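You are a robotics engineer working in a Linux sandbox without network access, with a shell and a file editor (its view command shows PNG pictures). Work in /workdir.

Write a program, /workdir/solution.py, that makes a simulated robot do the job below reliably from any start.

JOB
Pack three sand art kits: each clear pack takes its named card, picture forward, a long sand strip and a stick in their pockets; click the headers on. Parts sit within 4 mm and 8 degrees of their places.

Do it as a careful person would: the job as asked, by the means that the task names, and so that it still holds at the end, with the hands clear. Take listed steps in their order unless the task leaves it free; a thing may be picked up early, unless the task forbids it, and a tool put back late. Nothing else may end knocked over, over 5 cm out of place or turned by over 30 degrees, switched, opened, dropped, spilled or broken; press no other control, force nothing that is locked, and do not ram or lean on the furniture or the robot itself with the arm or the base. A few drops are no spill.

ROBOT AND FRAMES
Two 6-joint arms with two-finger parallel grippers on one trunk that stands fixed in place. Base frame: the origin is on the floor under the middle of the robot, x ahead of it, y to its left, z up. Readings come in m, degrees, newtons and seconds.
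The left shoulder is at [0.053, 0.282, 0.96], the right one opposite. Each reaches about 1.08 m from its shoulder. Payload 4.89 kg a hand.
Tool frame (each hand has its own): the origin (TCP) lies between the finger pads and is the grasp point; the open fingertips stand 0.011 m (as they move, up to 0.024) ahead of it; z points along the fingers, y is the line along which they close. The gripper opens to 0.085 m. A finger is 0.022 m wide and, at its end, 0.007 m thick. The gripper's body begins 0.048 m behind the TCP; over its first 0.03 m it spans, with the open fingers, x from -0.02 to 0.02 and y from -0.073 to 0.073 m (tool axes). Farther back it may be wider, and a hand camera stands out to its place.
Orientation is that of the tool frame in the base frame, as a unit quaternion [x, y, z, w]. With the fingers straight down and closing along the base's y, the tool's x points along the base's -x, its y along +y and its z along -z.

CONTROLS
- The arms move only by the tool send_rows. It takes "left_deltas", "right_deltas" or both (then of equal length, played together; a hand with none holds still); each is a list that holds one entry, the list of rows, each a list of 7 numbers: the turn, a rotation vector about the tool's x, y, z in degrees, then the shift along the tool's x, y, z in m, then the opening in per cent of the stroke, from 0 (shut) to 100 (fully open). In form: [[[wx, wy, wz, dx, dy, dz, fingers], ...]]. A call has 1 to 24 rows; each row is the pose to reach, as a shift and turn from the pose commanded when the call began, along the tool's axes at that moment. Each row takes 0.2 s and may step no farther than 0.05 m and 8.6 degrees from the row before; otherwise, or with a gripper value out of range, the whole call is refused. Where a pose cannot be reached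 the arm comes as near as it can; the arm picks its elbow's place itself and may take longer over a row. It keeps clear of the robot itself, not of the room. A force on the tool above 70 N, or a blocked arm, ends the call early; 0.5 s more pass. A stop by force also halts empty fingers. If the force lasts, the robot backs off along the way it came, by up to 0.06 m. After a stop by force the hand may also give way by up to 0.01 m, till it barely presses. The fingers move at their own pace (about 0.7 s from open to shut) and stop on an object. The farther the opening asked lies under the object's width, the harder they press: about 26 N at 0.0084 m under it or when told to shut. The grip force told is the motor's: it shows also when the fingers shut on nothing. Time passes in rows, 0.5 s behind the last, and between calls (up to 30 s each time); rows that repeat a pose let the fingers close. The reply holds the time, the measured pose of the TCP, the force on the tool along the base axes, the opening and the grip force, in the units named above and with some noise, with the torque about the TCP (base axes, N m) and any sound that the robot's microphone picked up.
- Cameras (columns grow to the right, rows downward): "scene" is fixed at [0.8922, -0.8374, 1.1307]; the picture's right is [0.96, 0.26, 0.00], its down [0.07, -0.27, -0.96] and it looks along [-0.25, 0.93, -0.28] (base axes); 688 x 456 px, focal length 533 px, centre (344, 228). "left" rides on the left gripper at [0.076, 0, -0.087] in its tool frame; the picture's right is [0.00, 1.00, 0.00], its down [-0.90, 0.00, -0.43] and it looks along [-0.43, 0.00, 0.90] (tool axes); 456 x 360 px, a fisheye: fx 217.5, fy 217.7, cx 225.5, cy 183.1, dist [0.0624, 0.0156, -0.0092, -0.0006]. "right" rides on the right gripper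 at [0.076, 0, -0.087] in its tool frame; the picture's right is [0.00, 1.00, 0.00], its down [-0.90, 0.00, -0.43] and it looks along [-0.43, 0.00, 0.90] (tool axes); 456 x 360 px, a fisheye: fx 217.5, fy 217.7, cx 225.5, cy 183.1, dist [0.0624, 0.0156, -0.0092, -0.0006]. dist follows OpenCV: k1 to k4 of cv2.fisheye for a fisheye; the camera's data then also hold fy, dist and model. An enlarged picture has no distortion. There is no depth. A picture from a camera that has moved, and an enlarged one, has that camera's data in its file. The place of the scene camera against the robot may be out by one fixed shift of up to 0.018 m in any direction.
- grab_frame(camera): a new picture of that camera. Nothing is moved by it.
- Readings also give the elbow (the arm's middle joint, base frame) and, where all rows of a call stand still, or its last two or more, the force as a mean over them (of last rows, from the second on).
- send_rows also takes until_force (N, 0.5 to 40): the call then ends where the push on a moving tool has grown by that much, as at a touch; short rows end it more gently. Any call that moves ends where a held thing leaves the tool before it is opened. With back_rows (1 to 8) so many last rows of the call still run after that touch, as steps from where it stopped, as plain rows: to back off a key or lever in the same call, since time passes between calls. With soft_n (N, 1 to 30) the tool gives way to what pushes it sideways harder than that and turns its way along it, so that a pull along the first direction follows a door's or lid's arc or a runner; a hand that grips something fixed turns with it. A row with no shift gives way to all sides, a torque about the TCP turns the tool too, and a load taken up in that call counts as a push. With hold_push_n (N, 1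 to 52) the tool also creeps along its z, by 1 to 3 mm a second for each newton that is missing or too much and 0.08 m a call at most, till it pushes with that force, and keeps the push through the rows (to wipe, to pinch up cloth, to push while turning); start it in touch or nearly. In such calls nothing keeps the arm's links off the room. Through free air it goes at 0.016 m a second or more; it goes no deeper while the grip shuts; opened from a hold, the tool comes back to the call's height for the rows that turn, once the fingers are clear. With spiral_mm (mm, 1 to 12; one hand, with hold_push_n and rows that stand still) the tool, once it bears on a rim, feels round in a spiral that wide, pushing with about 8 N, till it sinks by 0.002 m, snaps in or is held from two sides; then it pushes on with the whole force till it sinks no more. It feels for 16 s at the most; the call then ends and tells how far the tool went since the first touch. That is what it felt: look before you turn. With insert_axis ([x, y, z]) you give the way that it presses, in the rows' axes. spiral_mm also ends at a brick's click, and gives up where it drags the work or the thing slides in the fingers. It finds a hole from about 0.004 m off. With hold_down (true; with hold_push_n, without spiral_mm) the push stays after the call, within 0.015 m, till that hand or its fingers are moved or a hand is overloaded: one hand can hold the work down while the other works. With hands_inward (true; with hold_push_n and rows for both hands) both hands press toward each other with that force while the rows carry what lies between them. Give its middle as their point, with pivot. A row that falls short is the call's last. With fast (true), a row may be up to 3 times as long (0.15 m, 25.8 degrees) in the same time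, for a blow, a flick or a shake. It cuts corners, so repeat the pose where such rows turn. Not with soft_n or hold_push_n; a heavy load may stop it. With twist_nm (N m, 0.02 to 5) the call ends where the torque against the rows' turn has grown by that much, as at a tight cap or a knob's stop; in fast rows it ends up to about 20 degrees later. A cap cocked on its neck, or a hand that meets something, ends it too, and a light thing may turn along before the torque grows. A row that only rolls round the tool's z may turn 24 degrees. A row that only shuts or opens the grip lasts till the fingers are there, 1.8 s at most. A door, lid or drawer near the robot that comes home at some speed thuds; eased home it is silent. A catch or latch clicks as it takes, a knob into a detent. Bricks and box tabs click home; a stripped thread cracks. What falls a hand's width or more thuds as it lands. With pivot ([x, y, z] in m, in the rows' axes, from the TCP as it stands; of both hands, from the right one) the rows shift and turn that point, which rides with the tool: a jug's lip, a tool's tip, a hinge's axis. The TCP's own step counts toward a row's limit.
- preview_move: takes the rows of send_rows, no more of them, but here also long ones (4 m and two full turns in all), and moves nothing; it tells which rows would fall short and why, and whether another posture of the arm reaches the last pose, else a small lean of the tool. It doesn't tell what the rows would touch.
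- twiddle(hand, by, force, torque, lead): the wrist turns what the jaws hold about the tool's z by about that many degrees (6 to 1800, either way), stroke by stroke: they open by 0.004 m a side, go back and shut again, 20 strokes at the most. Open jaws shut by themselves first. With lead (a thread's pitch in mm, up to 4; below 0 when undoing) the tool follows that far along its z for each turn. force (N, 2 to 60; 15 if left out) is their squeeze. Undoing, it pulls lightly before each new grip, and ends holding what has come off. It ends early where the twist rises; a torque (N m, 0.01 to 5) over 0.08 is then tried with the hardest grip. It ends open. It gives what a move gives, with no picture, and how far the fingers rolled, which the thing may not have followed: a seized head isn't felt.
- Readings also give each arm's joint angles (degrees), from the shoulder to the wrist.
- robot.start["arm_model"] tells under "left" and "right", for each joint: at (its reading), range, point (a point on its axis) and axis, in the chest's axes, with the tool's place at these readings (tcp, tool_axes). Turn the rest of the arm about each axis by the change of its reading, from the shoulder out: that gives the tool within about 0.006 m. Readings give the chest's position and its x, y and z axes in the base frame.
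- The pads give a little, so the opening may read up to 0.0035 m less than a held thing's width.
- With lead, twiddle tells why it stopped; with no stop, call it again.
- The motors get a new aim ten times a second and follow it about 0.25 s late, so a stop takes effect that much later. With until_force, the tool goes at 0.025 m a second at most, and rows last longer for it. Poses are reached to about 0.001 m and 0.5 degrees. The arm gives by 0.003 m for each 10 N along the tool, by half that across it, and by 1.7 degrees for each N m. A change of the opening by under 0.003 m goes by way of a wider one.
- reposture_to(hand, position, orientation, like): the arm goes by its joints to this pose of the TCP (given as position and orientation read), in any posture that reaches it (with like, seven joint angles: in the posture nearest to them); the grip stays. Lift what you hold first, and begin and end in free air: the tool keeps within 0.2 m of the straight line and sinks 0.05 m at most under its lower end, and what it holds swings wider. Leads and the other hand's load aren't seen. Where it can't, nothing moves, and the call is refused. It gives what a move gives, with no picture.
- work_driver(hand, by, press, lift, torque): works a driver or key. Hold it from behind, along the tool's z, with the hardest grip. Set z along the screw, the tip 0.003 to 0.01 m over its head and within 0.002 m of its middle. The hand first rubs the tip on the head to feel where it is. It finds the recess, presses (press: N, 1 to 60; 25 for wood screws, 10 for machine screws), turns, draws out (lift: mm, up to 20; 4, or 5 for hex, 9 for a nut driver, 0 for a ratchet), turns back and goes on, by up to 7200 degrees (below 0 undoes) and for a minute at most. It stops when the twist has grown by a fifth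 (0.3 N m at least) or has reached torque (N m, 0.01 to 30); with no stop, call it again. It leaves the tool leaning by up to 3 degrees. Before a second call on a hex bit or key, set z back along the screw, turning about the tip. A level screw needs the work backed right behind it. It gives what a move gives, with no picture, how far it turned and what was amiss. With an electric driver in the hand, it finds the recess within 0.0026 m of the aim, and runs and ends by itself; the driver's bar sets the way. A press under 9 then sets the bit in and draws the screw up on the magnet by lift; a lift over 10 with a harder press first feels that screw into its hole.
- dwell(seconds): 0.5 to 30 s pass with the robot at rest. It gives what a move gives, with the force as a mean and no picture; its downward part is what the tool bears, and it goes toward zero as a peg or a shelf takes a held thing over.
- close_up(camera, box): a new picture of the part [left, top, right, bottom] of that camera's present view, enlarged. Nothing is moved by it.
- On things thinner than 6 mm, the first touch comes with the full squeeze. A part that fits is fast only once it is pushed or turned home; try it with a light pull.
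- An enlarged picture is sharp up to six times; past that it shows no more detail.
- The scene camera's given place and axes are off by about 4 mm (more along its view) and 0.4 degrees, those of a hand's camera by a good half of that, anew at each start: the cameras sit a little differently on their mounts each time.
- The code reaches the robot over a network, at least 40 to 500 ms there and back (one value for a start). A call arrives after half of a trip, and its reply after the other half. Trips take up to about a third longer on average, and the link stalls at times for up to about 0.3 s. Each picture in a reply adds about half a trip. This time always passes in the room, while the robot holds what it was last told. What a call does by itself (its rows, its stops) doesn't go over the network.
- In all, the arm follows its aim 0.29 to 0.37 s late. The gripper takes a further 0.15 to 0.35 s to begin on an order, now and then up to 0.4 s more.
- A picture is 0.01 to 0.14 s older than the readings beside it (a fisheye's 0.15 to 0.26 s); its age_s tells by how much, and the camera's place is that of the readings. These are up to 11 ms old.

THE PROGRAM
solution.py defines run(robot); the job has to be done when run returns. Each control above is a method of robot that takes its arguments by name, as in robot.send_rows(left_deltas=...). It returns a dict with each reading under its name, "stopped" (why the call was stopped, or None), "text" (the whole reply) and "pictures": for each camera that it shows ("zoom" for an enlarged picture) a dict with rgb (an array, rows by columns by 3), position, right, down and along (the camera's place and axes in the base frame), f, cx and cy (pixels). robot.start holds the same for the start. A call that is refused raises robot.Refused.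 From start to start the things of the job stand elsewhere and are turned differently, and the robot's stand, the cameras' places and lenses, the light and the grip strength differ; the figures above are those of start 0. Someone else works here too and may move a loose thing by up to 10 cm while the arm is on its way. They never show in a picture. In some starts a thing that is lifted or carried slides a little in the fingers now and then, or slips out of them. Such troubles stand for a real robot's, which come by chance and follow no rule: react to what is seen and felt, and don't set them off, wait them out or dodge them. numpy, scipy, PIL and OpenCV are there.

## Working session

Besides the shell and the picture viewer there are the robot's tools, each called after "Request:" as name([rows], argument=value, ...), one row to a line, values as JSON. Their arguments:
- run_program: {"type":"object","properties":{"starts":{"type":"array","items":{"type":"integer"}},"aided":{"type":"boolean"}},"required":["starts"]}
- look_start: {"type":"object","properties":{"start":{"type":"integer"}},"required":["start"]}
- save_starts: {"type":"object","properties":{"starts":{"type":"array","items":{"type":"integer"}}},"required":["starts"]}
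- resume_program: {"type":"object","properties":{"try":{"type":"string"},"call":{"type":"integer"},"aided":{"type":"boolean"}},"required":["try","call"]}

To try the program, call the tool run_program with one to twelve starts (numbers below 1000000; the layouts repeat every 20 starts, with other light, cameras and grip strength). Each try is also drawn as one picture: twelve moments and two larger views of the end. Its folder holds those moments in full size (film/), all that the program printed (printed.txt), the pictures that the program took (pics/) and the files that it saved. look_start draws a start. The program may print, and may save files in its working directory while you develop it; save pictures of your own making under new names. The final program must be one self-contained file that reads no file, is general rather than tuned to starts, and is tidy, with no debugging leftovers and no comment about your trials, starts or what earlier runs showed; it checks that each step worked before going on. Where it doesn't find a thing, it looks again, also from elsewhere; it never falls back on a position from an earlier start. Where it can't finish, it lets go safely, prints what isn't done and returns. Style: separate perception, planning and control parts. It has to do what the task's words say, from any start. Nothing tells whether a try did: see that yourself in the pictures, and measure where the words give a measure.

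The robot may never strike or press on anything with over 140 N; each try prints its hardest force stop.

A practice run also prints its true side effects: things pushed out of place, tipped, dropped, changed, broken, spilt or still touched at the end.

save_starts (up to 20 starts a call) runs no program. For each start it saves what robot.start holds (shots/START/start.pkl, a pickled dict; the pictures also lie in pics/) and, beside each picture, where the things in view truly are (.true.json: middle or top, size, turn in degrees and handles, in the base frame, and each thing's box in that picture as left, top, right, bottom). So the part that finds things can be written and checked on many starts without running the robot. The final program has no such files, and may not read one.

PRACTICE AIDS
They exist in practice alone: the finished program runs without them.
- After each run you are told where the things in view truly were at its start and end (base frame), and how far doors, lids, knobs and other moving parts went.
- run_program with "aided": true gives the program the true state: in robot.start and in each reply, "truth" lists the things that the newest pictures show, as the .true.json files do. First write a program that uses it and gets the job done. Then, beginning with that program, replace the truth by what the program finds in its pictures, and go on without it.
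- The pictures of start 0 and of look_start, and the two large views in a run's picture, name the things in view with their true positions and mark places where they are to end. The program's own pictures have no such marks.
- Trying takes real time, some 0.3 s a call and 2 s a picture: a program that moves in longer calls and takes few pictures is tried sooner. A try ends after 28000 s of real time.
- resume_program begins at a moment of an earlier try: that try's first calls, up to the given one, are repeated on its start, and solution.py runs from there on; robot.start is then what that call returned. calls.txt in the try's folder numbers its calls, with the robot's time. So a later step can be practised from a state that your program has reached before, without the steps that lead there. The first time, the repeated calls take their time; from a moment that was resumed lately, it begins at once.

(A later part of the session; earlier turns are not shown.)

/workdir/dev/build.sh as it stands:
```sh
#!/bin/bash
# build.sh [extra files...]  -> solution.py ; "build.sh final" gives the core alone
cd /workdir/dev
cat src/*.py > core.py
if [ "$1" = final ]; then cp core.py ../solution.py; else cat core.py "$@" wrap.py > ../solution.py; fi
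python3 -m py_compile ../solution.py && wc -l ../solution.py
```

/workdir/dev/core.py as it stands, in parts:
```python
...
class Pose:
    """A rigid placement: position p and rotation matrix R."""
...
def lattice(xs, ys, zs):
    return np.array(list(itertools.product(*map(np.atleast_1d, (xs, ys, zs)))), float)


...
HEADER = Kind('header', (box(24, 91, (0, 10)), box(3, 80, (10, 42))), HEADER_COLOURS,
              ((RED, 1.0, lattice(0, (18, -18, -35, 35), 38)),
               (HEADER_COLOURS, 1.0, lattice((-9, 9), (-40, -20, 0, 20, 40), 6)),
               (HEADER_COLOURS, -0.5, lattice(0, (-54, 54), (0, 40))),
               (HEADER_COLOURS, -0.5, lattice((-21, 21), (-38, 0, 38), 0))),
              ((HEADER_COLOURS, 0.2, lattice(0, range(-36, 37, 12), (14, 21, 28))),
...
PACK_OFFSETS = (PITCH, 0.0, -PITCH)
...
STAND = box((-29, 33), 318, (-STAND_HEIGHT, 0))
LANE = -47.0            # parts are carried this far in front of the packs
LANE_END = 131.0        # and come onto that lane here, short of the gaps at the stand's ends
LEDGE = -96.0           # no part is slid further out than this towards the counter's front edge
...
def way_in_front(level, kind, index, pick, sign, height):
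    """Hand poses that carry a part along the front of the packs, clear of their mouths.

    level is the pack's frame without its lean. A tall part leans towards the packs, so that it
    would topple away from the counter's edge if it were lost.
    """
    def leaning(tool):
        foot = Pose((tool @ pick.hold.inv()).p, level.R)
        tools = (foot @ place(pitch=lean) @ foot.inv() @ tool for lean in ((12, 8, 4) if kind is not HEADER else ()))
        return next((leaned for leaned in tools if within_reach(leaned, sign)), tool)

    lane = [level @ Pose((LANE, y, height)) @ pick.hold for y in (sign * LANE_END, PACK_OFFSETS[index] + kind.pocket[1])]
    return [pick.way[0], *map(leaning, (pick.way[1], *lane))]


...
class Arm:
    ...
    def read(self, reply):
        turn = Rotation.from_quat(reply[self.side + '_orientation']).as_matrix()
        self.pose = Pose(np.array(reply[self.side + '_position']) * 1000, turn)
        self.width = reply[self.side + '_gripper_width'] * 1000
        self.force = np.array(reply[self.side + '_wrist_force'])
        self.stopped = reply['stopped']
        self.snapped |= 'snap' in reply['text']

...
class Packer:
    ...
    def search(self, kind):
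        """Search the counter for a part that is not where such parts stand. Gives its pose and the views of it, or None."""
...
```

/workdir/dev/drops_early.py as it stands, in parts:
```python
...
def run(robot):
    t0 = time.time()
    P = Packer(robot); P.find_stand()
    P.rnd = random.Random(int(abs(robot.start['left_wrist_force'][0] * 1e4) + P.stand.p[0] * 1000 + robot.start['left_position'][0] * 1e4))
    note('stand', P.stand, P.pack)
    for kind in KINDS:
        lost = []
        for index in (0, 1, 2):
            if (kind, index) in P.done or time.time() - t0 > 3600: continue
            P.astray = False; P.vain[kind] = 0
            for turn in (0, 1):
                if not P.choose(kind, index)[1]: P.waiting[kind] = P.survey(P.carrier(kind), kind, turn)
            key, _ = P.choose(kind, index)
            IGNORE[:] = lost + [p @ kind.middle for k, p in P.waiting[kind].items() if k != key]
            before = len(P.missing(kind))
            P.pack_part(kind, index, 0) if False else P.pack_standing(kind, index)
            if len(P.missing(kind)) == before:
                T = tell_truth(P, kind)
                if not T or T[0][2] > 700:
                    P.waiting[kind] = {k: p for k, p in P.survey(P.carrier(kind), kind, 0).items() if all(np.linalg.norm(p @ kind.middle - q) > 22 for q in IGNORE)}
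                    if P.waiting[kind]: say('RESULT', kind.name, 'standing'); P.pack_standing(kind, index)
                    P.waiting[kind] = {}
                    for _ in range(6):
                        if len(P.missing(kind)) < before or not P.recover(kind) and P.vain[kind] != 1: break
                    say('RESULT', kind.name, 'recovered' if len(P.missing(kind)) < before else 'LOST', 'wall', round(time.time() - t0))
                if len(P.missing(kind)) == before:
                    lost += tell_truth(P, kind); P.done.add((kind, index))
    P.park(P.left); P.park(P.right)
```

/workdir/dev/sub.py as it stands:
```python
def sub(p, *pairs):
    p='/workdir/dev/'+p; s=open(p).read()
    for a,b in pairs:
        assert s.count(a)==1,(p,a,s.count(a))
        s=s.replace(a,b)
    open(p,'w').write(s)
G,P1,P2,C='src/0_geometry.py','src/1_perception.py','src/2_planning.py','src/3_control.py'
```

```bash
cd /workdir/runs; python3 - <<'EOF'
import glob,re
L={0:(756,115),1:(706,115),2:(706,15),3:(656,-35),4:(806,15),5:(806,-85),6:(706,115),7:(806,65),8:(756,15),9:(656,-35),10:(706,65),11:(706,15),12:(756,-35),13:(756,-85),14:(756,15),15:(806,-35),16:(856,15),17:(706,115),18:(806,65),19:(706,65)}
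for f in sorted(glob.glob('*/said.txt')):
    n=int(f.split('start')[1].split('/')[0]); run=f[:3]
    if run not in ('014','015','016','029','034','040','042'): continue
    lines=open(f).read().split('\n'); kind='';t0=0
    for k,l in enumerate(lines):
        if ' choose ' in l or 'SEARCH' in l: kind=l.split()[2]+('' if 'choose' in l else '*')
        if ' take ' in l and 'True' in l or '  grip' in l: t0=int(l.split()[0])
        if 'NOT HELD' in l and 'take' not in lines[k+1]:
            m=re.search(r'\[([^\]]*)\]',l)
            if not m: continue
            p=[float(x) for x in m.group(1).split()]
            s=L[n%20]
            print(run,n,kind,[round(p[0]-s[0]),round(p[1]-s[1]),round(p[2]-787)],end=' | ')
EOF
cat ../dev/drops.py | head -32; cat ../dev/rep3.sh
```

```text
014 0 strip [6, -212, 99] | 015 23 header [-2, -408, 66] | 015 25 header [-57, -387, 65] | 015 26 stick [41, -241, 70] | 016 32 stick [-23, 21, 225] | 016 33 card [6, 308, 148] | 016 33 stick [-52, -258, 120] | 016 34 card [6, 307, 148] | 016 34 strip [-16, 113, 202] | 016 35 header [15, -211, 173] | 016 37 card [7, -96, 217] | 016 44 card [-32, 118, 251] | 029 46 strip [88, -79, 206] | 029 51 stick [67, -259, 120] | 029 51 header [-62, -133, 192] | 029 55 stick [7, -258, 120] | 029 55 header [-55, -127, 62] | 034 61 strip [8, -212, 94] | 040 72 header [-50, 95, 173] | 040 72 header [69, -335, 67] | 040 72 header [-40, -160, 77] | 040 79 card [1, 4, 133] | 042 84 header [40, -430, 174] | 042 87 card [-33, 3, 248] | 042 87 stick [-31, -132, 221] | 042 87 header [-84, -88, 66] | 042 91 header [139, -136, 67] | 042 95 card [-51, 393, 148] | 042 95 card* [-8, 387, 23] | 042 95 card* [-10, 386, 24] | 042 95 stick [-31, -134, 223] | # practice harness: the fingers open once for each part somewhere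 on its way
import random
_send = Arm.send
def send(self, steps, openings=None, **options):
    at = getattr(self, 'drop_at', None)
    if at is None or at >= len(steps):
        if at is not None: self.drop_at -= len(steps)
        return _send(self, steps, openings, **options)
    self.drop_at = None
    say('INJECTED DROP at', (self.pose @ steps[at]).p)
    steps = (steps + steps[-1:] * 3)[:min(at + 4, 24)]
    _send(self, steps, [self.drop_open if k >= at else 0 for k in range(len(steps))], **options)
    self.grip(0); self.stopped = 'drop'
Arm.send = send
_deliver = Packer.deliver
def deliver(self, arm, kind, index, pick, way):
    way = list(way)
    if way[0][1] == 10 and not self.astray:
        goal = waiting_pose(self.pack, kind, index) @ pick.hold
        n0 = len(glide(arm.pose, pick.way[0], 10, 7)) + 2
        n1 = len(glide(pick.way[0], pick.way[1], 40, 7)) + 2
        legs = [w for w, _ in way[1:]] + [goal]
        n2 = sum(len(glide(a, b, 40, 7)) + 2 for a, b in zip(legs, legs[1:]))
        arm.drop_at, arm.drop_open = n0 + self.rnd.randrange(1, n1 + n2 - 5), kind.thickness + 10
        self.astray = True
    try:
        return _deliver(self, arm, kind, index, pick, way)
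    finally:
        arm.drop_at = None
Packer.deliver = deliver
IGNORE = []
def tell_truth(P, kind):
#!/bin/bash
cd /workdir/runs
for d in $1*; do python3 - $d <<'P'
import sys,re
d=sys.argv[1]; L=open(d+'/said.txt').read().split('\n'); out=[]; seen=set()
for l in L:
    l=re.sub(r' +',' ',l); w=l.split()
    if 'INJECTED' in l: out.append('\n  drop')
    elif 'AFTER DROP' in l: out.append(w[3]+w[4])
    elif 'TRUTH' in l:
        for t in re.findall(r"\('([^']*)', (\[[^\]]*\]), ([-\d.]+), (\d+)",l):
            if t not in seen: seen.add(t); out.append(f'-> {t[1]} y{float(t[2]):.0f} t{t[3]}')
    elif 'SEARCH' in l: out.append('S'+(re.search(r'\[[^\]]*\]',l).group(0) if '[' in l else 'None'))
    elif 'PINCH PLAN' in l: out.append('P'+w[3][0]+(w[4] if w[3]!='None' else ''))
    elif ' take ' in l and 'False' in l: out.append('miss')
    elif 'NOT HELD' in l and out and out[-1]!='\n  drop': out.append('nh')
    elif 'WIPE' in l: out.append('wipe')
    elif 'NO SLIDE' in l: out.append('noslide')
    elif 'IDENTIFY' in l: out.append('id'+w[2])
    elif 'HAND OVER' in l: out.append('HO' if 'True' in l else 'HOfail')
    elif ' short ' in l and out[-1:]!=['short'] and out[-1:]!=['\n  drop']: out.append('short')
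    elif 'PUT BACK' in l: out.append('putback')
    elif 'PUSHED' in l: out.append('pushed')
    elif 'NOT SURE' in l: out+=['ns']*(out[-1:]!=['ns'])
    elif ' sure ' in l: out.append('ok')
    elif 'RESULT' in l: out.append(w[3].upper())
print(d[-3:],' '.join(out).replace(', ',','),open(d+'/printed.txt').read()[-300:])
P
done
```

```bash
cd /workdir/dev; cat > /tmp/e.py <<'EOF'
exec(open('sub.py').read())
sub(G,("LANE = -47.0            # parts are carried this far in front of the packs\n","LANE = -38.5            # parts are carried with their backs this far in front of the packs' middle\n"))
sub(P2,("""    level is the pack's frame without its lean. A tall part leans towards the packs, so that it
    would topple away from the counter's edge if it were lost.
""","""    level is the pack's frame without its lean. A tall part leans slightly towards the packs, so
    that it would topple away from the counter's edge if it were lost.
"""),
("for lean in ((12, 8, 4) if kind is not HEADER else ()))","for lean in ((5, 3) if kind is not HEADER else ()))"),
("""    lane = [level @ Pose((LANE, y, height)) @ pick.hold for y in (sign * LANE_END, PACK_OFFSETS[index] + kind.pocket[1])]
""","""    ends = lattice(LANE - kind.boxes[0][1, 0], (sign * LANE_END, PACK_OFFSETS[index] + kind.pocket[1]), height)
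    lane = [level @ Pose(end) @ pick.hold for end in ends]
"""))
EOF
python3 /tmp/e.py; sed -i 's/kind.thickness + 10/kind.thickness + 2.6/' drops.py drops_early.py; sed -i 's/time.time() - t0 > 3600/time.time() - t0 > 2400/' drops.py
python3 - <<'EOF'
s=open('/workdir/dev/wrap.py').read()
print(len(s))
EOF
./build.sh spy.py drops.py; df -h /workdir | tail -1
```

```text
1679
2002 ../solution.py
/dev/vda        252G  4.3G   77G   6% /
```

Request:
run_program(starts=[560,563,564,567,570,573,576,577], aided=true)

```text
start 560: the program ran to its end; ended at 2888 s after 1179 calls; force stops 0; side effects: kit header on the floor; kit header on the floor; picture: runs/045_start560/film.png
truly, at the start (base frame, m): fish card middle [0.759, 0.42, 0.824], turned -90.0 degrees; car card middle [0.815, 0.342, 0.824], turned -90.0 degrees; deer card middle [0.703, 0.498, 0.824], turned -90.0 degrees; long sand strip middle [0.702, -0.095, 0.798], turned -90.0 degrees; long bamboo stick middle [0.704, -0.139, 0.809], turned -90.0 degrees; long sand strip middle [0.762, -0.095, 0.798], turned -90.0 degrees; long bamboo stick middle [0.764, -0.139, 0.809], turned -90.0 degrees; long sand strip middle [0.822, -0.095, 0.798], turned -90.0 degrees; long bamboo stick middle [0.824, -0.139, 0.809], turned -90.0 degrees; red header middle [0.881, -0.175, 0.781], turned -116.0 degrees; red header middle [0.893, -0.309, 0.781], turned 95.0 degrees; red header middle [0.756, -0.225, 0.781], turned 57.0 degrees; clear triple pack middle [0.756, 0.115, 0.829], turned -90.0 degrees
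truly, at the end (base frame, m): fish card middle [0.76, 0.213, 0.83], turned -90.0 degrees; car card middle [0.76, 0.115, 0.83], turned -90.0 degrees; deer card middle [0.76, 0.018, 0.83], turned -90.0 degrees; long sand strip middle [0.712, -0.056, 0.763], turned -97.0 degrees; long sand strip middle [0.75, 0.133, 0.855], turned -90.0 degrees; long bamboo stick middle [0.752, 0.089, 0.844], turned 67.0 degrees; long sand strip middle [0.75, 0.036, 0.855], turned -90.0 degrees; long bamboo stick middle [0.751, -0.008, 0.844], turned -68.0 degrees; red header middle [0.41, 0.083, 0.008], turned 141.0 degrees; red header middle [0.752, 0.018, 0.905], turned 90.0 degrees; red header middle [0.536, 0.15, 0.008], turned 20.0 degrees; clear triple pack middle [0.755, 0.115, 0.829], turned -90.0 degrees
truly, parts that move: yellow tray right inner wall turns from 90 (shut) to 0 (open) degrees: 0 at the start, 0 to 0 on the way, 0 at the end; yellow tray right front ear turns from 90 (shut) to 0 (open) degrees: 0 at the start, 0 to 0 on the way, 0 at the end

start 563: the program ran to its end; ended at 1761 s after 854 calls; force stops 0; side effects: none; picture: runs/045_start563/film.png
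truly, at the start (base frame, m): fish card middle [0.659, 0.27, 0.824], turned -90.0 degrees; car card middle [0.715, 0.192, 0.824], turned -90.0 degrees; deer card middle [0.603, 0.348, 0.824], turned -90.0 degrees; long sand strip middle [0.602, -0.245, 0.798], turned -90.0 degrees; long bamboo stick middle [0.604, -0.289, 0.809], turned -90.0 degrees; long sand strip middle [0.662, -0.245, 0.798], turned -90.0 degrees; long bamboo stick middle [0.664, -0.289, 0.809], turned -90.0 degrees; long sand strip middle [0.722, -0.245, 0.798], turned -90.0 degrees; long bamboo stick middle [0.724, -0.289, 0.809], turned -90.0 degrees; red header middle [0.796, -0.26, 0.781], turned 87.0 degrees; red header middle [0.653, -0.442, 0.781], turned 102.0 degrees; red header middle [0.781, -0.374, 0.781], turned 91.0 degrees; clear triple pack middle [0.656, -0.035, 0.829], turned -90.0 degrees; small usb plug middle [0.746, -0.073, 0.763], turned -30.0 degrees; large usb plug middle [0.855, 0.154, 0.763], turned -90.0 degrees; green mat middle [0.898, -0.364, 0.761]
truly, at the end (base frame, m): fish card middle [0.66, 0.061, 0.83], turned -90.0 degrees; car card middle [0.66, -0.035, 0.83], turned -90.0 degrees; deer card middle [0.66, -0.132, 0.83], turned -90.0 degrees; long sand strip middle [0.651, 0.083, 0.855], turned 92.0 degrees; long bamboo stick middle [0.652, -0.158, 0.844], turned 67.0 degrees; long sand strip middle [0.651, -0.017, 0.855], turned -85.0 degrees; long bamboo stick middle [0.652, 0.034, 0.844], turned -68.0 degrees; long sand strip middle [0.651, -0.113, 0.855], turned -94.0 degrees; long bamboo stick middle [0.653, -0.061, 0.844], turned 70.0 degrees; red header middle [0.653, -0.132, 0.905], turned -89.0 degrees; red header middle [0.653, 0.062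, 0.905], turned 90.0 degrees; red header middle [0.653, -0.035, 0.905], turned 90.0 degrees; bottle middle [0.67, 0.561, 0.778], turned 180.0 degrees; bottle middle [0.76, 0.551, 0.778], turned -90.0 degrees

start 564: the program ran to its end; ended at 1504 s after 598 calls; force stops 0; side effects: kit strip on the floor; kit strip on the floor; kit header on the floor; kit header on the floor; picture: runs/045_start564/film.png
truly, at the start (base frame, m): fish card middle [0.809, 0.32, 0.824], turned -90.0 degrees; car card middle [0.865, 0.242, 0.824], turned -90.0 degrees; deer card middle [0.753, 0.398, 0.824], turned -90.0 degrees; long sand strip middle [0.752, -0.195, 0.798], turned -90.0 degrees; long bamboo stick middle [0.754, -0.239, 0.809], turned -90.0 degrees; long sand strip middle [0.812, -0.195, 0.798], turned -90.0 degrees; long bamboo stick middle [0.814, -0.239, 0.809], turned -90.0 degrees; long sand strip middle [0.872, -0.195, 0.798], turned -90.0 degrees; long bamboo stick middle [0.874, -0.239, 0.809], turned -90.0 degrees; red header middle [0.851, -0.415, 0.781], turned 3.0 degrees; red header middle [0.943, -0.106, 0.781], turned -18.0 degrees; red header middle [0.873, -0.298, 0.781], turned -137.0 degrees
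truly, at the end (base frame, m): fish card middle [0.809, 0.111, 0.83], turned -90.0 degrees; car card middle [0.81, 0.014, 0.83], turned -90.0 degrees; deer card middle [0.809, -0.082, 0.83], turned -90.0 degrees; long sand strip middle [0.468, -0.084, 0.003], turned -83.0 degrees; long bamboo stick middle [0.802, 0.085, 0.844], turned -67.0 degrees; long sand strip middle [0.319, 0.0, 0.003], turned -152.0 degrees; long bamboo stick middle [0.801, -0.012, 0.844], turned 95.0 degrees; long sand strip middle [0.8, -0.063, 0.855], turned 90.0 degrees; red header middle [0.802, 0.112, 0.905], turned 90.0 degrees; red header middle [0.274, -0.212, 0.008], turned 124.0 degrees; red header middle [0.602, -0.332, 0.008], turned -175.0 degrees

start 567: the program ran to its end; ended at 1906 s after 856 calls; force stops 0; side effects: none; picture: runs/045_start567/film.png
truly, at the start (base frame, m): fish card middle [0.809, 0.37, 0.824], turned -90.0 degrees; car card middle [0.865, 0.292, 0.824], turned -90.0 degrees; deer card middle [0.753, 0.448, 0.824], turned -90.0 degrees; long sand strip middle [0.752, -0.145, 0.798], turned -90.0 degrees; long bamboo stick middle [0.754, -0.189, 0.809], turned -90.0 degrees; long sand strip middle [0.812, -0.145, 0.798], turned -90.0 degrees; long bamboo stick middle [0.814, -0.189, 0.809], turned -90.0 degrees; long sand strip middle [0.872, -0.145, 0.798], turned -90.0 degrees; long bamboo stick middle [0.874, -0.189, 0.809], turned -90.0 degrees; red header middle [0.727, -0.031, 0.781], turned 120.0 degrees; red header middle [0.803, -0.428, 0.781], turned -66.0 degrees; red header middle [0.909, -0.305, 0.781], turned 120.0 degrees
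truly, at the end (base frame, m): fish card middle [0.809, 0.161, 0.83], turned -90.0 degrees; car card middle [0.81, 0.066, 0.83], turned -91.0 degrees; deer card middle [0.81, -0.033, 0.83], turned -91.0 degrees; long sand strip middle [0.8, 0.181, 0.855], turned -91.0 degrees; long sand strip middle [0.8, 0.083, 0.855], turned -93.0 degrees; long bamboo stick middle [0.801, 0.038, 0.844], turned -69.0 degrees; long sand strip middle [0.8, -0.014, 0.855], turned -92.0 degrees; long bamboo stick middle [0.801, -0.059, 0.844], turned -113.0 degrees; red header middle [0.801, 0.162, 0.905], turned 90.0 degrees; red header middle [0.801, 0.065, 0.905], turned -90.0 degrees; red header middle [0.801, -0.032, 0.905], turned -90.0 degrees

start 570: the program ran to its end; ended at 1367 s after 673 calls; force stops 0; side effects: kit strip on the floor; picture: runs/045_start570/film.png
truly, at the start (base frame, m): fish card middle [0.709, 0.37, 0.824], turned -90.0 degrees; car card middle [0.765, 0.292, 0.824], turned -90.0 degrees; deer card middle [0.653, 0.448, 0.824], turned -90.0 degrees; long sand strip middle [0.652, -0.145, 0.798], turned -90.0 degrees; long bamboo stick middle [0.654, -0.189, 0.809], turned -90.0 degrees; long sand strip middle [0.712, -0.145, 0.798], turned -90.0 degrees; long bamboo stick middle [0.714, -0.189, 0.809], turned -90.0 degrees; long sand strip middle [0.772, -0.145, 0.798], turned -90.0 degrees; long bamboo stick middle [0.774, -0.189, 0.809], turned -90.0 degrees; red header middle [0.725, -0.325, 0.781], turned 55.0 degrees; red header middle [0.828, -0.218, 0.781], turned 76.0 degrees; red header middle [0.825, -0.06, 0.781], turned -4.0 degrees; clear triple pack middle [0.706, 0.065, 0.829], turned -90.0 degrees
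truly, at the end (base frame, m): fish card middle [0.711, 0.163, 0.83], turned -90.0 degrees; car card middle [0.712, 0.064, 0.83], turned -90.0 degrees; deer card middle [0.712, -0.031, 0.83], turned -90.0 degrees; long sand strip middle [0.227, -0.022, 0.049], turned -98.0 degrees; long bamboo stick middle [0.706, 0.134, 0.844], turned -112.0 degrees; long sand strip middle [0.703, 0.085, 0.855], turned -90.0 degrees; long bamboo stick middle [0.704, 0.037, 0.844], turned 67.0 degrees; long sand strip middle [0.872, -0.209, 0.003], turned 69.0 degrees; long bamboo stick middle [0.706, -0.06, 0.844], turned -70.0 degrees; red header middle [0.707, 0.162, 0.905], turned 90.0 degrees; red header middle [0.707, 0.065, 0.905], turned 90.0 degrees; red header middle [0.707, -0.032, 0.905], turned 90.0 degrees; bottle middle [0.72, 0.661, 0.778], turned 180.0 degrees; clear triple pack middle [0.707, 0.065, 0.829], turned -90.0 degrees

start 573: the program ran to its end; ended at 3065 s after 1331 calls; force stops 0; side effects: kit header on the floor; picture: runs/045_start573/film.png
truly, at the start (base frame, m): fish card middle [0.759, 0.22, 0.824], turned -90.0 degrees; car card middle [0.815, 0.142, 0.824], turned -90.0 degrees; deer card middle [0.703, 0.298, 0.824], turned -90.0 degrees; long sand strip middle [0.702, -0.295, 0.798], turned -90.0 degrees; long bamboo stick middle [0.704, -0.339, 0.809], turned -90.0 degrees; long sand strip middle [0.762, -0.295, 0.798], turned -90.0 degrees; long bamboo stick middle [0.764, -0.339, 0.809], turned -90.0 degrees; long sand strip middle [0.822, -0.295, 0.798], turned -90.0 degrees; long bamboo stick middle [0.824, -0.339, 0.809], turned -90.0 degrees; red header middle [0.695, -0.432, 0.781], turned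 -89.0 degrees; red header middle [0.763, -0.432, 0.781], turned -87.0 degrees; red header middle [0.848, -0.474, 0.781], turned 66.0 degrees; clear triple pack middle [0.756, -0.085, 0.829], turned -90.0 degrees
truly, at the end (base frame, m): fish card middle [0.76, 0.011, 0.83], turned -90.0 degrees; car card middle [0.759, -0.084, 0.83], turned -90.0 degrees; deer card middle [0.759, -0.181, 0.83], turned -90.0 degrees; long sand strip middle [0.75, 0.031, 0.855], turned -90.0 degrees; long bamboo stick middle [0.727, -0.407, 0.761], turned -155.0 degrees; long sand strip middle [0.75, -0.067, 0.855], turned 88.0 degrees; long bamboo stick middle [0.751, -0.111, 0.844], turned 113.0 degrees; long sand strip middle [0.75, -0.162, 0.855], turned -91.0 degrees; red header middle [0.751, 0.012, 0.905], turned -90.0 degrees; red header middle [0.751, -0.085, 0.905], turned -89.0 degrees; red header middle [0.432, -0.205, 0.008], turned 84.0 degrees; bottle middle [0.77, 0.511, 0.778], turned -180.0 degrees; bottle middle [0.86, 0.501, 0.778], turned -90.0 degrees
truly, parts that move: yellow tray right inner wall turns from 90 (shut) to 0 (open) degrees: 0 at the start, 0 to 0 on the way, 0 at the end; yellow tray right front ear turns from 90 (shut) to 0 (open) degrees: 0 at the start, 0 to 0 on the way, 0 at the end; yellow tray right wall top turns from 90 (shut) to 0 (open) degrees: 0 at the start, 0 to 0 on the way, 0 at the end

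start 576: the program ran to its end; ended at 2230 s after 957 calls; force stops 0; side effects: kit card deer on the floor; kit header on the floor; picture: runs/045_start576/film.png
truly, at the start (base frame, m): fish card middle [0.859, 0.32, 0.824], turned -90.0 degrees; car card middle [0.915, 0.242, 0.824], turned -90.0 degrees; deer card middle [0.803, 0.398, 0.824], turned -90.0 degrees; long sand strip middle [0.802, -0.195, 0.798], turned -90.0 degrees; long bamboo stick middle [0.804, -0.239, 0.809], turned -90.0 degrees; long sand strip middle [0.862, -0.195, 0.798], turned -90.0 degrees; long bamboo stick middle [0.864, -0.239, 0.809], turned -90.0 degrees; long sand strip middle [0.922, -0.195, 0.798], turned -90.0 degrees; long bamboo stick middle [0.924, -0.239, 0.809], turned -90.0 degrees; red header middle [0.922, -0.412, 0.781], turned 95.0 degrees; red header middle [0.849, -0.407, 0.781], turned -87.0 degrees; red header middle [0.791, -0.369, 0.781], turned -108.0 degrees
truly, at the end (base frame, m): fish card middle [0.862, 0.111, 0.83], turned -90.0 degrees; car card middle [0.862, 0.015, 0.83], turned -90.0 degrees; deer card middle [0.604, 0.635, 0.001], turned -137.0 degrees; long sand strip middle [0.825, -0.083, 0.771], turned -179.0 degrees; long bamboo stick middle [0.855, 0.086, 0.844], turned -81.0 degrees; long sand strip middle [0.803, -0.052, 0.763], turned -179.0 degrees; long bamboo stick middle [0.854, -0.011, 0.844], turned -24.0 degrees; long sand strip middle [0.853, -0.063, 0.855], turned -89.0 degrees; long bamboo stick middle [0.881, -0.315, 0.761], turned -82.0 degrees; red header middle [0.857, -0.082, 0.905], turned 90.0 degrees; red header middle [0.449, -0.314, 0.008], turned -141.0 degrees; red header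 middle [0.856, 0.112, 0.905], turned -90.0 degrees
truly, parts that move: yellow tray right inner wall turns from 90 (shut) to 0 (open) degrees: 0 at the start, 0 to 0 on the way, 0 at the end

start 577: the program ran to its end; ended at 1538 s after 716 calls; force stops 0; side effects: none; picture: runs/045_start577/film.png
truly, at the start (base frame, m): fish card middle [0.709, 0.42, 0.824], turned -90.0 degrees; car card middle [0.765, 0.342, 0.824], turned -90.0 degrees; deer card middle [0.653, 0.498, 0.824], turned -90.0 degrees; long sand strip middle [0.652, -0.095, 0.798], turned -90.0 degrees; long bamboo stick middle [0.654, -0.139, 0.809], turned -90.0 degrees; long sand strip middle [0.712, -0.095, 0.798], turned -90.0 degrees; long bamboo stick middle [0.714, -0.139, 0.809], turned -90.0 degrees; long sand strip middle [0.772, -0.095, 0.798], turned -90.0 degrees; long bamboo stick middle [0.774, -0.139, 0.809], turned -90.0 degrees; red header middle [0.819, -0.229, 0.781], turned 58.0 degrees; red header middle [0.803, 0.001, 0.781], turned 123.0 degrees; red header middle [0.696, -0.342, 0.781], turned -33.0 degrees; clear triple pack middle [0.706, 0.115, 0.829], turned -90.0 degrees
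truly, at the end (base frame, m): fish card middle [0.71, 0.211, 0.83], turned -90.0 degrees; car card middle [0.71, 0.114, 0.83], turned -90.0 degrees; deer card middle [0.71, 0.016, 0.83], turned -90.0 degrees; long bamboo stick middle [0.67, 0.039, 0.761], turned 2.0 degrees; long sand strip middle [0.701, 0.133, 0.855], turned -88.0 degrees; long bamboo stick middle [0.701, 0.088, 0.844], turned 21.0 degrees; long sand strip middle [0.701, 0.036, 0.855], turned -89.0 degrees; long bamboo stick middle [0.702, -0.008, 0.844], turned 22.0 degrees; red header middle [0.702, 0.017, 0.905], turned 90.0 degrees; red header middle [0.702, 0.114, 0.905], turned 90.0 degrees; red header middle [0.702, 0.211, 0.905], turned -90.0 degrees; clear triple pack middle [0.705, 0.114, 0.829], turned -90.0 degrees
```

```bash
cd /workdir/dev; ./rep3.sh 045
```

```text
560 
  drop ok 
  drop ok 
  drop ok 
  drop strip0 -> [-40,-165,-12] y-123 t77 S[-41,-164,-12] Pr17 miss S[-41,-164,-11] Pr27 nh miss S[-44,-169,-18] wipe SNone S[-43,-171,-24] Pr4 miss S[-44,-171,-24] Pr30 miss LOST -> [-45,-170,-24] y-97 t90 
  drop strip1 -> [-52,-78,-10] y-90 t62 S[-51,-79,-10] Pl8 HO ok RECOVERED 
  drop strip2 -> [65,-166,-1] y90 t121 S[65,-168,-2] Pr33 HO ok RECOVERED 
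  drop stick0 -> [-52,82,-26] y-176 t90 S[-52,82,-22] Pl24 nh miss S[-52,79,-22] PN wipe S[-68,79,-23] Pl24 nh miss S[-76,68,-27] Pl11 HO ok RECOVERED 
  drop stick1 -> [-68,-105,-26] y145 t90 S[-68,-107,-27] Pr11 HO ok RECOVERED 
  drop stick2 -> [133,-215,-26] y146 t90 S[133,-216,-26] Pr18 HO ok RECOVERED 
  drop header0 -> [-222,36,-779] y20 t108 
  drop header1 -> [-43,-73,-7] y-90 t61 STANDING S[-42,-74,-7] Pl11 short nh SNone SNone LOST -> [-347,-30,-779] y141 t108 
  drop header2 -> [99,-363,-6] y95 t0 STANDING ok RECOVERED 
563 
  drop ok 
  drop ok 
  drop ok 
  drop strip0 -> [-69,-87,-24] y153 t90 S[-69,-85,-25] Pr6 HO ok RECOVERED 
  drop strip1 -> [-56,-50,-11] y-90 t65 S[-55,-49,-11] Pr8 HO ok RECOVERED 
  drop strip2 -> [-81,-113,-24] y48 t90 S[-82,-111,-24] Pr1 HO ok RECOVERED 
  drop stick0 -> [-52,-255,22] y-90 t3 -> [24,-311,-26] y58 t90 S[24,-309,-32] Pr10 miss S[23,-310,-26] Pr10 HO ok RECOVERED 
  drop stick1 -> [162,-282,-24] y-100 t88 S[161,-281,-24] Pr23 HO ok RECOVERED 
  drop stick2 -> [-15,-175,0] y160 t88 -> [-4,-28,57] y70 t175 S[-15,-175,1] Pr11 HO ok RECOVERED 
  drop header0 -> [-50,63,-6] y89 t0 STANDING ok RECOVERED short 
  drop header1 -> [-54,-29,-6] y89 t0 STANDING ok RECOVERED 
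  drop header2 -> [138,-213,-18] y69 t103 S[138,-212,-17] Pr6 HO ok RECOVERED 
564 
  drop ok 
  drop ok 
  drop ok 
  drop strip0 -> [-338,-99,-783] y-83 t90 
  drop strip1 -> [-487,-15,-783] y-152 t90 
  drop strip2 -> [77,-132,-23] y-179 t90 S[76,-130,-24] Pr29 HO ok RECOVERED 
  drop stick0 -> [-52,137,-25] y-26 t90 S[-52,137,-26] Pl11 HO ok RECOVERED 
  drop stick1 -> [-26,-129,16] y-91 t21 S[-26,-129,15] Pr12 HO ok RECOVERED 
  drop stick2 -> [9,-328,-25] y131 t90 S[8,-329,-25] Pr10 HO ok RECOVERED 
  drop header0 -> [20,-326,-14] y53 t89 S[20,-326,-14] Pr2 HO ok RECOVERED 
  drop header1 -> [-204,-347,-778] y-175 t108 
  drop header2 -> [-532,-227,-778] y124 t108 
567 short 
  drop ok 
  drop ok 
  drop ok 
  drop strip0 -> [-45,-165,-16] y-116 t90 S[-44,-166,-16] Pr14 HO ok RECOVERED 
  drop strip1 -> [-78,16,-24] y-120 t90 S[-77,16,-24] Pl1 HO ok RECOVERED 
  drop strip2 -> [-65,-40,-24] y-77 t90 S[-60,-39,-24] Pl0 HO ok RECOVERED short 
  drop stick0 -> [-61,6,-26] y179 t90 S[-61,6,-25] wipe S[-84,7,-25] Pl12 HO ok RECOVERED 
  drop stick1 -> [20,-164,-26] y85 t90 S[22,-164,-27] PN wipe short S[49,-158,-26] Pr35 HO ok RECOVERED 
  drop stick2 -> [-2,-224,-2] y-108 t90 S[-2,-223,-3] Pr10 HO ok RECOVERED 
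  drop header0 -> [-96,47,-19] y-111 t108 S[-97,47,-19] Pl7 HO ok RECOVERED 
  drop header1 -> [-58,1,-6] y-90 t0 STANDING ok RECOVERED 
  drop header2 -> [13,-415,-19] y167 t108 S[13,-414,-19] Pr6 HO ok RECOVERED 
570 
  drop ok 
  drop ok 
  drop ok 
  drop strip0 -> [-481,-86,-738] y-98 t90 
  drop strip1 -> [-87,-47,-24] y-102 t90 S[-86,-47,-25] Pl0 HO ok RECOVERED short 
  drop strip2 -> [165,-274,-784] y69 t90 
  drop stick0 -> [-53,50,-10] y-78 t69 S[-56,49,-12] Pl16 miss S[-56,48,-12] Pl19 HO ok RECOVERED 
  drop stick1 -> [-76,-57,-26] y133 t90 S[-76,-57,-26] Pr10 HO ok RECOVERED 
  drop stick2 -> [-11,-142,0] y-106 t90 S[-9,-142,0] Pr9 HO ok RECOVERED 
  drop header0 -> [17,-392,-6] y55 t0 STANDING ok RECOVERED 
  drop header1 -> [123,-282,-6] y76 t0 STANDING ok RECOVERED 
  drop header2 -> [-52,-129,-6] y91 t0 STANDING short ok RECOVERED 
573 
  drop ok 
  drop ok 
  drop ok 
  drop strip0 -> [-56,-210,11] y-90 t5 STANDING ok RECOVERED 
  drop strip1 -> [-36,-76,-16] y98 t90 short S[-36,-80,-7] PN wipe S[-40,-62,-21] PN wipe S[-43,-102,-24] PN wipe S[-47,-130,-23] PN wipe S[-88,-152,-23] Pr2 HO ok RECOVERED 
  drop strip2 -> [-104,-115,-24] y47 t90 S[-103,-116,-22] Pr1 HO ok RECOVERED 
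  drop stick0 -> [-26,-321,-26] y25 t90 S[-27,-319,-24] Pr11 miss S[-27,-320,-21] Pr11 miss S[-26,-321,-25] wipe S[-33,-328,-24] Pr11 nh miss S[-36,-327,-24] Pr11 nh miss short S[-36,-328,-24] wipe LOST -> [-29,-322,-26] y-155 t90 
  drop stick1 -> [-69,-109,-26] y135 t90 S[-68,-108,-25] Pr10 HO ok RECOVERED 
  drop stick2 -> [-43,-155,-26] y54 t90 short S[-45,-154,-25] Pr10 short nh S[-61,-141,-25] wipe S[-71,-147,-25] Pr10 HO ok RECOVERED 
  drop header0 -> [-64,-345,-6] y-89 t0 STANDING nh header0 S[-66,-343,-5] ok RECOVERED 
  drop header1 -> [11,-345,-6] y-88 t0 STANDING ok RECOVERED 
  drop header2 -> [92,-389,-6] y66 t0 STANDING nh header2 SNone S[-6,57,120] S[-2,30,109] PN noslide SNone LOST -> [-324,-121,-779] y84 t108 
576 
  drop ok 
  drop ok short nh card2 -> [-253,621,-786] y-137 t90 
  drop strip0 -> [-43,-103,-16] y85 t90 S[-44,-103,-15] PN wipe S[-30,-99,-18] PN noslide LOST -> [-31,-97,-16] y179 t90 
  drop strip1 -> [-63,-70,-16] y98 t90 S[-63,-72,-19] PN S[-63,-70,-19] PN S[-64,-73,-16] PN S[-62,-72,-19] PN S[-63,-70,-19] PN S[-62,-72,-19] PN LOST -> [-63,-70,-16] y96 t90 
  drop strip2 -> [-73,-130,-24] y-116 t90 S[-75,-130,-25] Pr1 HO ok RECOVERED short nh stick0 -> [-52,-253,22] y-87 t5 STANDING ok RECOVERED 
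  drop stick1 -> [-49,34,-26] y-168 t90 S[-48,34,-25] PN wipe S[-50,28,-24] Pl26 HO ok RECOVERED 
  drop stick2 -> [9,-306,-26] y-56 t90 S[8,-307,-27] PN wipe S[24,-334,-26] PN wipe S[25,-330,-26] PN wipe S[26,-330,-27] PN wipe S[23,-330,-26] PN wipe S[24,-329,-27] PN wipe LOST -> [25,-329,-26] y-82 t90 
  drop header0 -> [-65,-383,-6] y-108 t0 STANDING nh header0 S[-67,-386,-7] ok RECOVERED 
  drop header1 -> [-407,-328,-779] y-141 t108 
  drop header2 -> [-101,-132,-19] y20 t108 S[-103,-133,-19] Pr6 HO ok RECOVERED 
577 
  drop ok 
  drop ok 
  drop ok 
  drop strip0 -> [-70,115,-24] y-91 t90 S[-71,115,-23] Pl0 HO ok RECOVERED 
  drop strip1 -> [-72,-108,-24] y-84 t90 S[-73,-109,-22] Pl0 HO ok RECOVERED 
  drop strip2 -> [64,-210,11] y-90 t5 STANDING ok RECOVERED 
  drop stick0 -> [-36,-76,-26] y2 t90 S[-36,-76,-22] PN noslide LOST 
  drop stick1 -> [106,-259,-10] y-131 t111 S[107,-258,-12] Pr15 HO ok RECOVERED 
  drop stick2 -> [-51,-154,-26] y57 t90 S[-53,-153,-27] Pr10 HO ok RECOVERED 
  drop header0 -> [-53,98,-6] y-90 t0 STANDING ok RECOVERED 
  drop header1 -> [-60,-137,-6] y87 t0 STANDING ok RECOVERED 
  drop header2 -> [8,-211,18] y78 t0 S[8,-211,18] ok RECOVERED 
```

```bash
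cd /workdir/runs; python3 - <<'EOF'
import glob,re
L={0:(756,115),3:(656,-35),4:(806,15),7:(806,65),10:(706,65),13:(756,-85),16:(856,15),17:(706,115)}
for want in ('header','strip'):
  for f in sorted(glob.glob('045*/said.txt')):
    n=int(f.split('start')[1].split('/')[0]); s=L[n%20]; at=None
    for l in open(f):
        if ' choose ' in l: kind=l.split()[2]; cost=l.split()[4]; src=eval(l[l.index('['):])
        if 'INJECTED' in l:
            p=[float(x) for x in re.search(r'\[([^\]]*)\]',l).group(1).split()]; at=[round(p[0]-s[0]),round(p[1]-s[1]),round(p[2]-787)]; frm=[src[0]-s[0],src[1]-s[1],src[5]]; c=cost
        if 'NOT HELD' in l and at:
            p=[float(x) for x in re.search(r'\[([^\]]*)\]',l).group(1).split()]; end=[round(p[0]-s[0]),round(p[1]-s[1]),round(p[2]-787)]
        if 'TRUTH' in l and at:
            t=re.findall(r"(\[[^\]\(]*\]), ([-\d.]+), (\d+)",l)
            if kind==want and (any(eval(u[0])[0]<-94 for u in t) or want=='header' and at[1]>-200): print(n,kind,c,str(frm).replace(' ',''),'at',str(at).replace(' ',''),str(end).replace(' ',''),'->',[u[0].replace(' ','') for u in t])
            at=None
EOF
grep -n -A22 "AFTER DROP header 1" 045_start560/said.txt | grep -v strays | sed -E 's/ +/ /g' | cut -c1-140 | head -16; grep -A14 "AFTER DROP strip 1" 045_start576/said.txt | grep -v strays | sed -E 's/ +/ /g' | cut -c1-140 | tail -7
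```

```text
560 header 10 [2,-341,-33] at [-38,-207,174] [-52,-139,175] -> ['[-222,36,-779]']
560 header 0 [127,-291,-26] at [-55,-134,200] [-55,-130,201] -> ['[-43,-73,-7]']
563 header 0 [-4,-405,13] at [-54,58,174] [-57,95,173] -> ['[-50,63,-6]']
563 header 0 [125,-338,2] at [-56,-64,199] [-52,-5,197] -> ['[-54,-29,-6]']
564 header 0 [69,-314,-50] at [-24,-179,199] [-55,-134,200] -> ['[-204,-347,-778]']
564 header 20 [167,-135,73] at [-2,-139,197] [-41,-141,196] -> ['[-532,-227,-778]']
567 header 15 [-88,-97,33] at [-54,13,173] [-57,88,170] -> ['[-96,47,-19]']
567 header 0 [-4,-492,25] at [-54,-2,199] [-58,-2,198] -> ['[-58,1,-6]']
570 header 5 [119,-124,-93] at [-48,-131,200] [-48,-127,201] -> ['[-52,-129,-6]']
576 header 10 [-8,-424,3] at [-18,-355,198] [-32,-246,199] -> ['[-407,-328,-779]']
576 header 0 [65,-429,5] at [-32,-178,199] [-31,-180,200] -> ['[-101,-132,-19]']
577 header 0 [-11,-456,57] at [-54,95,174] [-54,94,174] -> ['[-53,98,-6]']
577 header 0 [97,-113,33] at [-55,-133,199] [-55,-132,199] -> ['[-60,-137,-6]']
564 strip 10 [-54,-210,0] at [-48,-216,202] [-49,-216,202] -> ['[-338,-99,-783]']
564 strip 0 [6,-210,1] at [-20,-160,203] [-35,-134,204] -> ['[-487,-15,-783]']
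570 strip 0 [-54,-210,1] at [-51,-212,168] [-48,-214,202] -> ['[-481,-86,-738]']
573 strip 0 [66,-210,0] at [-9,-152,203] [-34,-133,200] -> ['[-104,-115,-24]']
298:2160 AFTER DROP header 1 [48, -224, 199]
299-2164 TRUTH [('red header', [-43, -73, -7], -90.0, 61)]
300-2167 survey header 0 {0: [895.0, -310.0, 5.0], 1: [712.0, 41.0, 0.0]}
301-2167 RESULT header standing
302-2167 choose header 1 117 [712, 41, 760, 0, 0, 0]
303-2182 FETCH FAILED
315-2420 SEARCH header [-42, -74, -7] [ 0.5 61.1 180. ]
316-2420 PINCH PLAN left 11 10 [687.8 71.6 795.1 151.1 0. 90.5]
317-2442 grip 10.4 [0. 0.1 5.3]
318-2442 take left True off [ 0.5 -0.9 -1.1] 10.4 [0. 0.1 5.3]
319-2447 ! left [ 673.9 72. 1027.1] 0.1 heard: thud, thud | stopped in row 11 (left hand): the held thing left the tool; the commanded pose 
320-2447 short left [ 6.7390e+02 7.2000e+01 1.0271e+03 1.5110e+02 -2.0000e-01 9.0300e+01] [ 673.3 71.5 1026.9 151.1 0. 90.5]
436 SEARCH strip [-63, -72, -19] [102.6 90. -90. ]
436 PINCH PLAN None None None None
455 ! right [802.6 -58.5 808.1] 0.0 stopped in row 6 (right hand): the force on the tool changed by as much as was asked; the commanded pose
461 survey header 0 {0: [920.0, -414.0, 5.0], 1: [848.0, -408.0, 3.0], 2: [789.0, -370.0, -18.0]}
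497 SEARCH strip [-63, -70, -19] [102.5 90. -90. ]
497 PINCH PLAN None None None None
514 ! right [801.1 -55.6 808.1] 0.0 stopped in row 6 (right hand): the force on the tool changed by as much as was asked; the commanded pose
```

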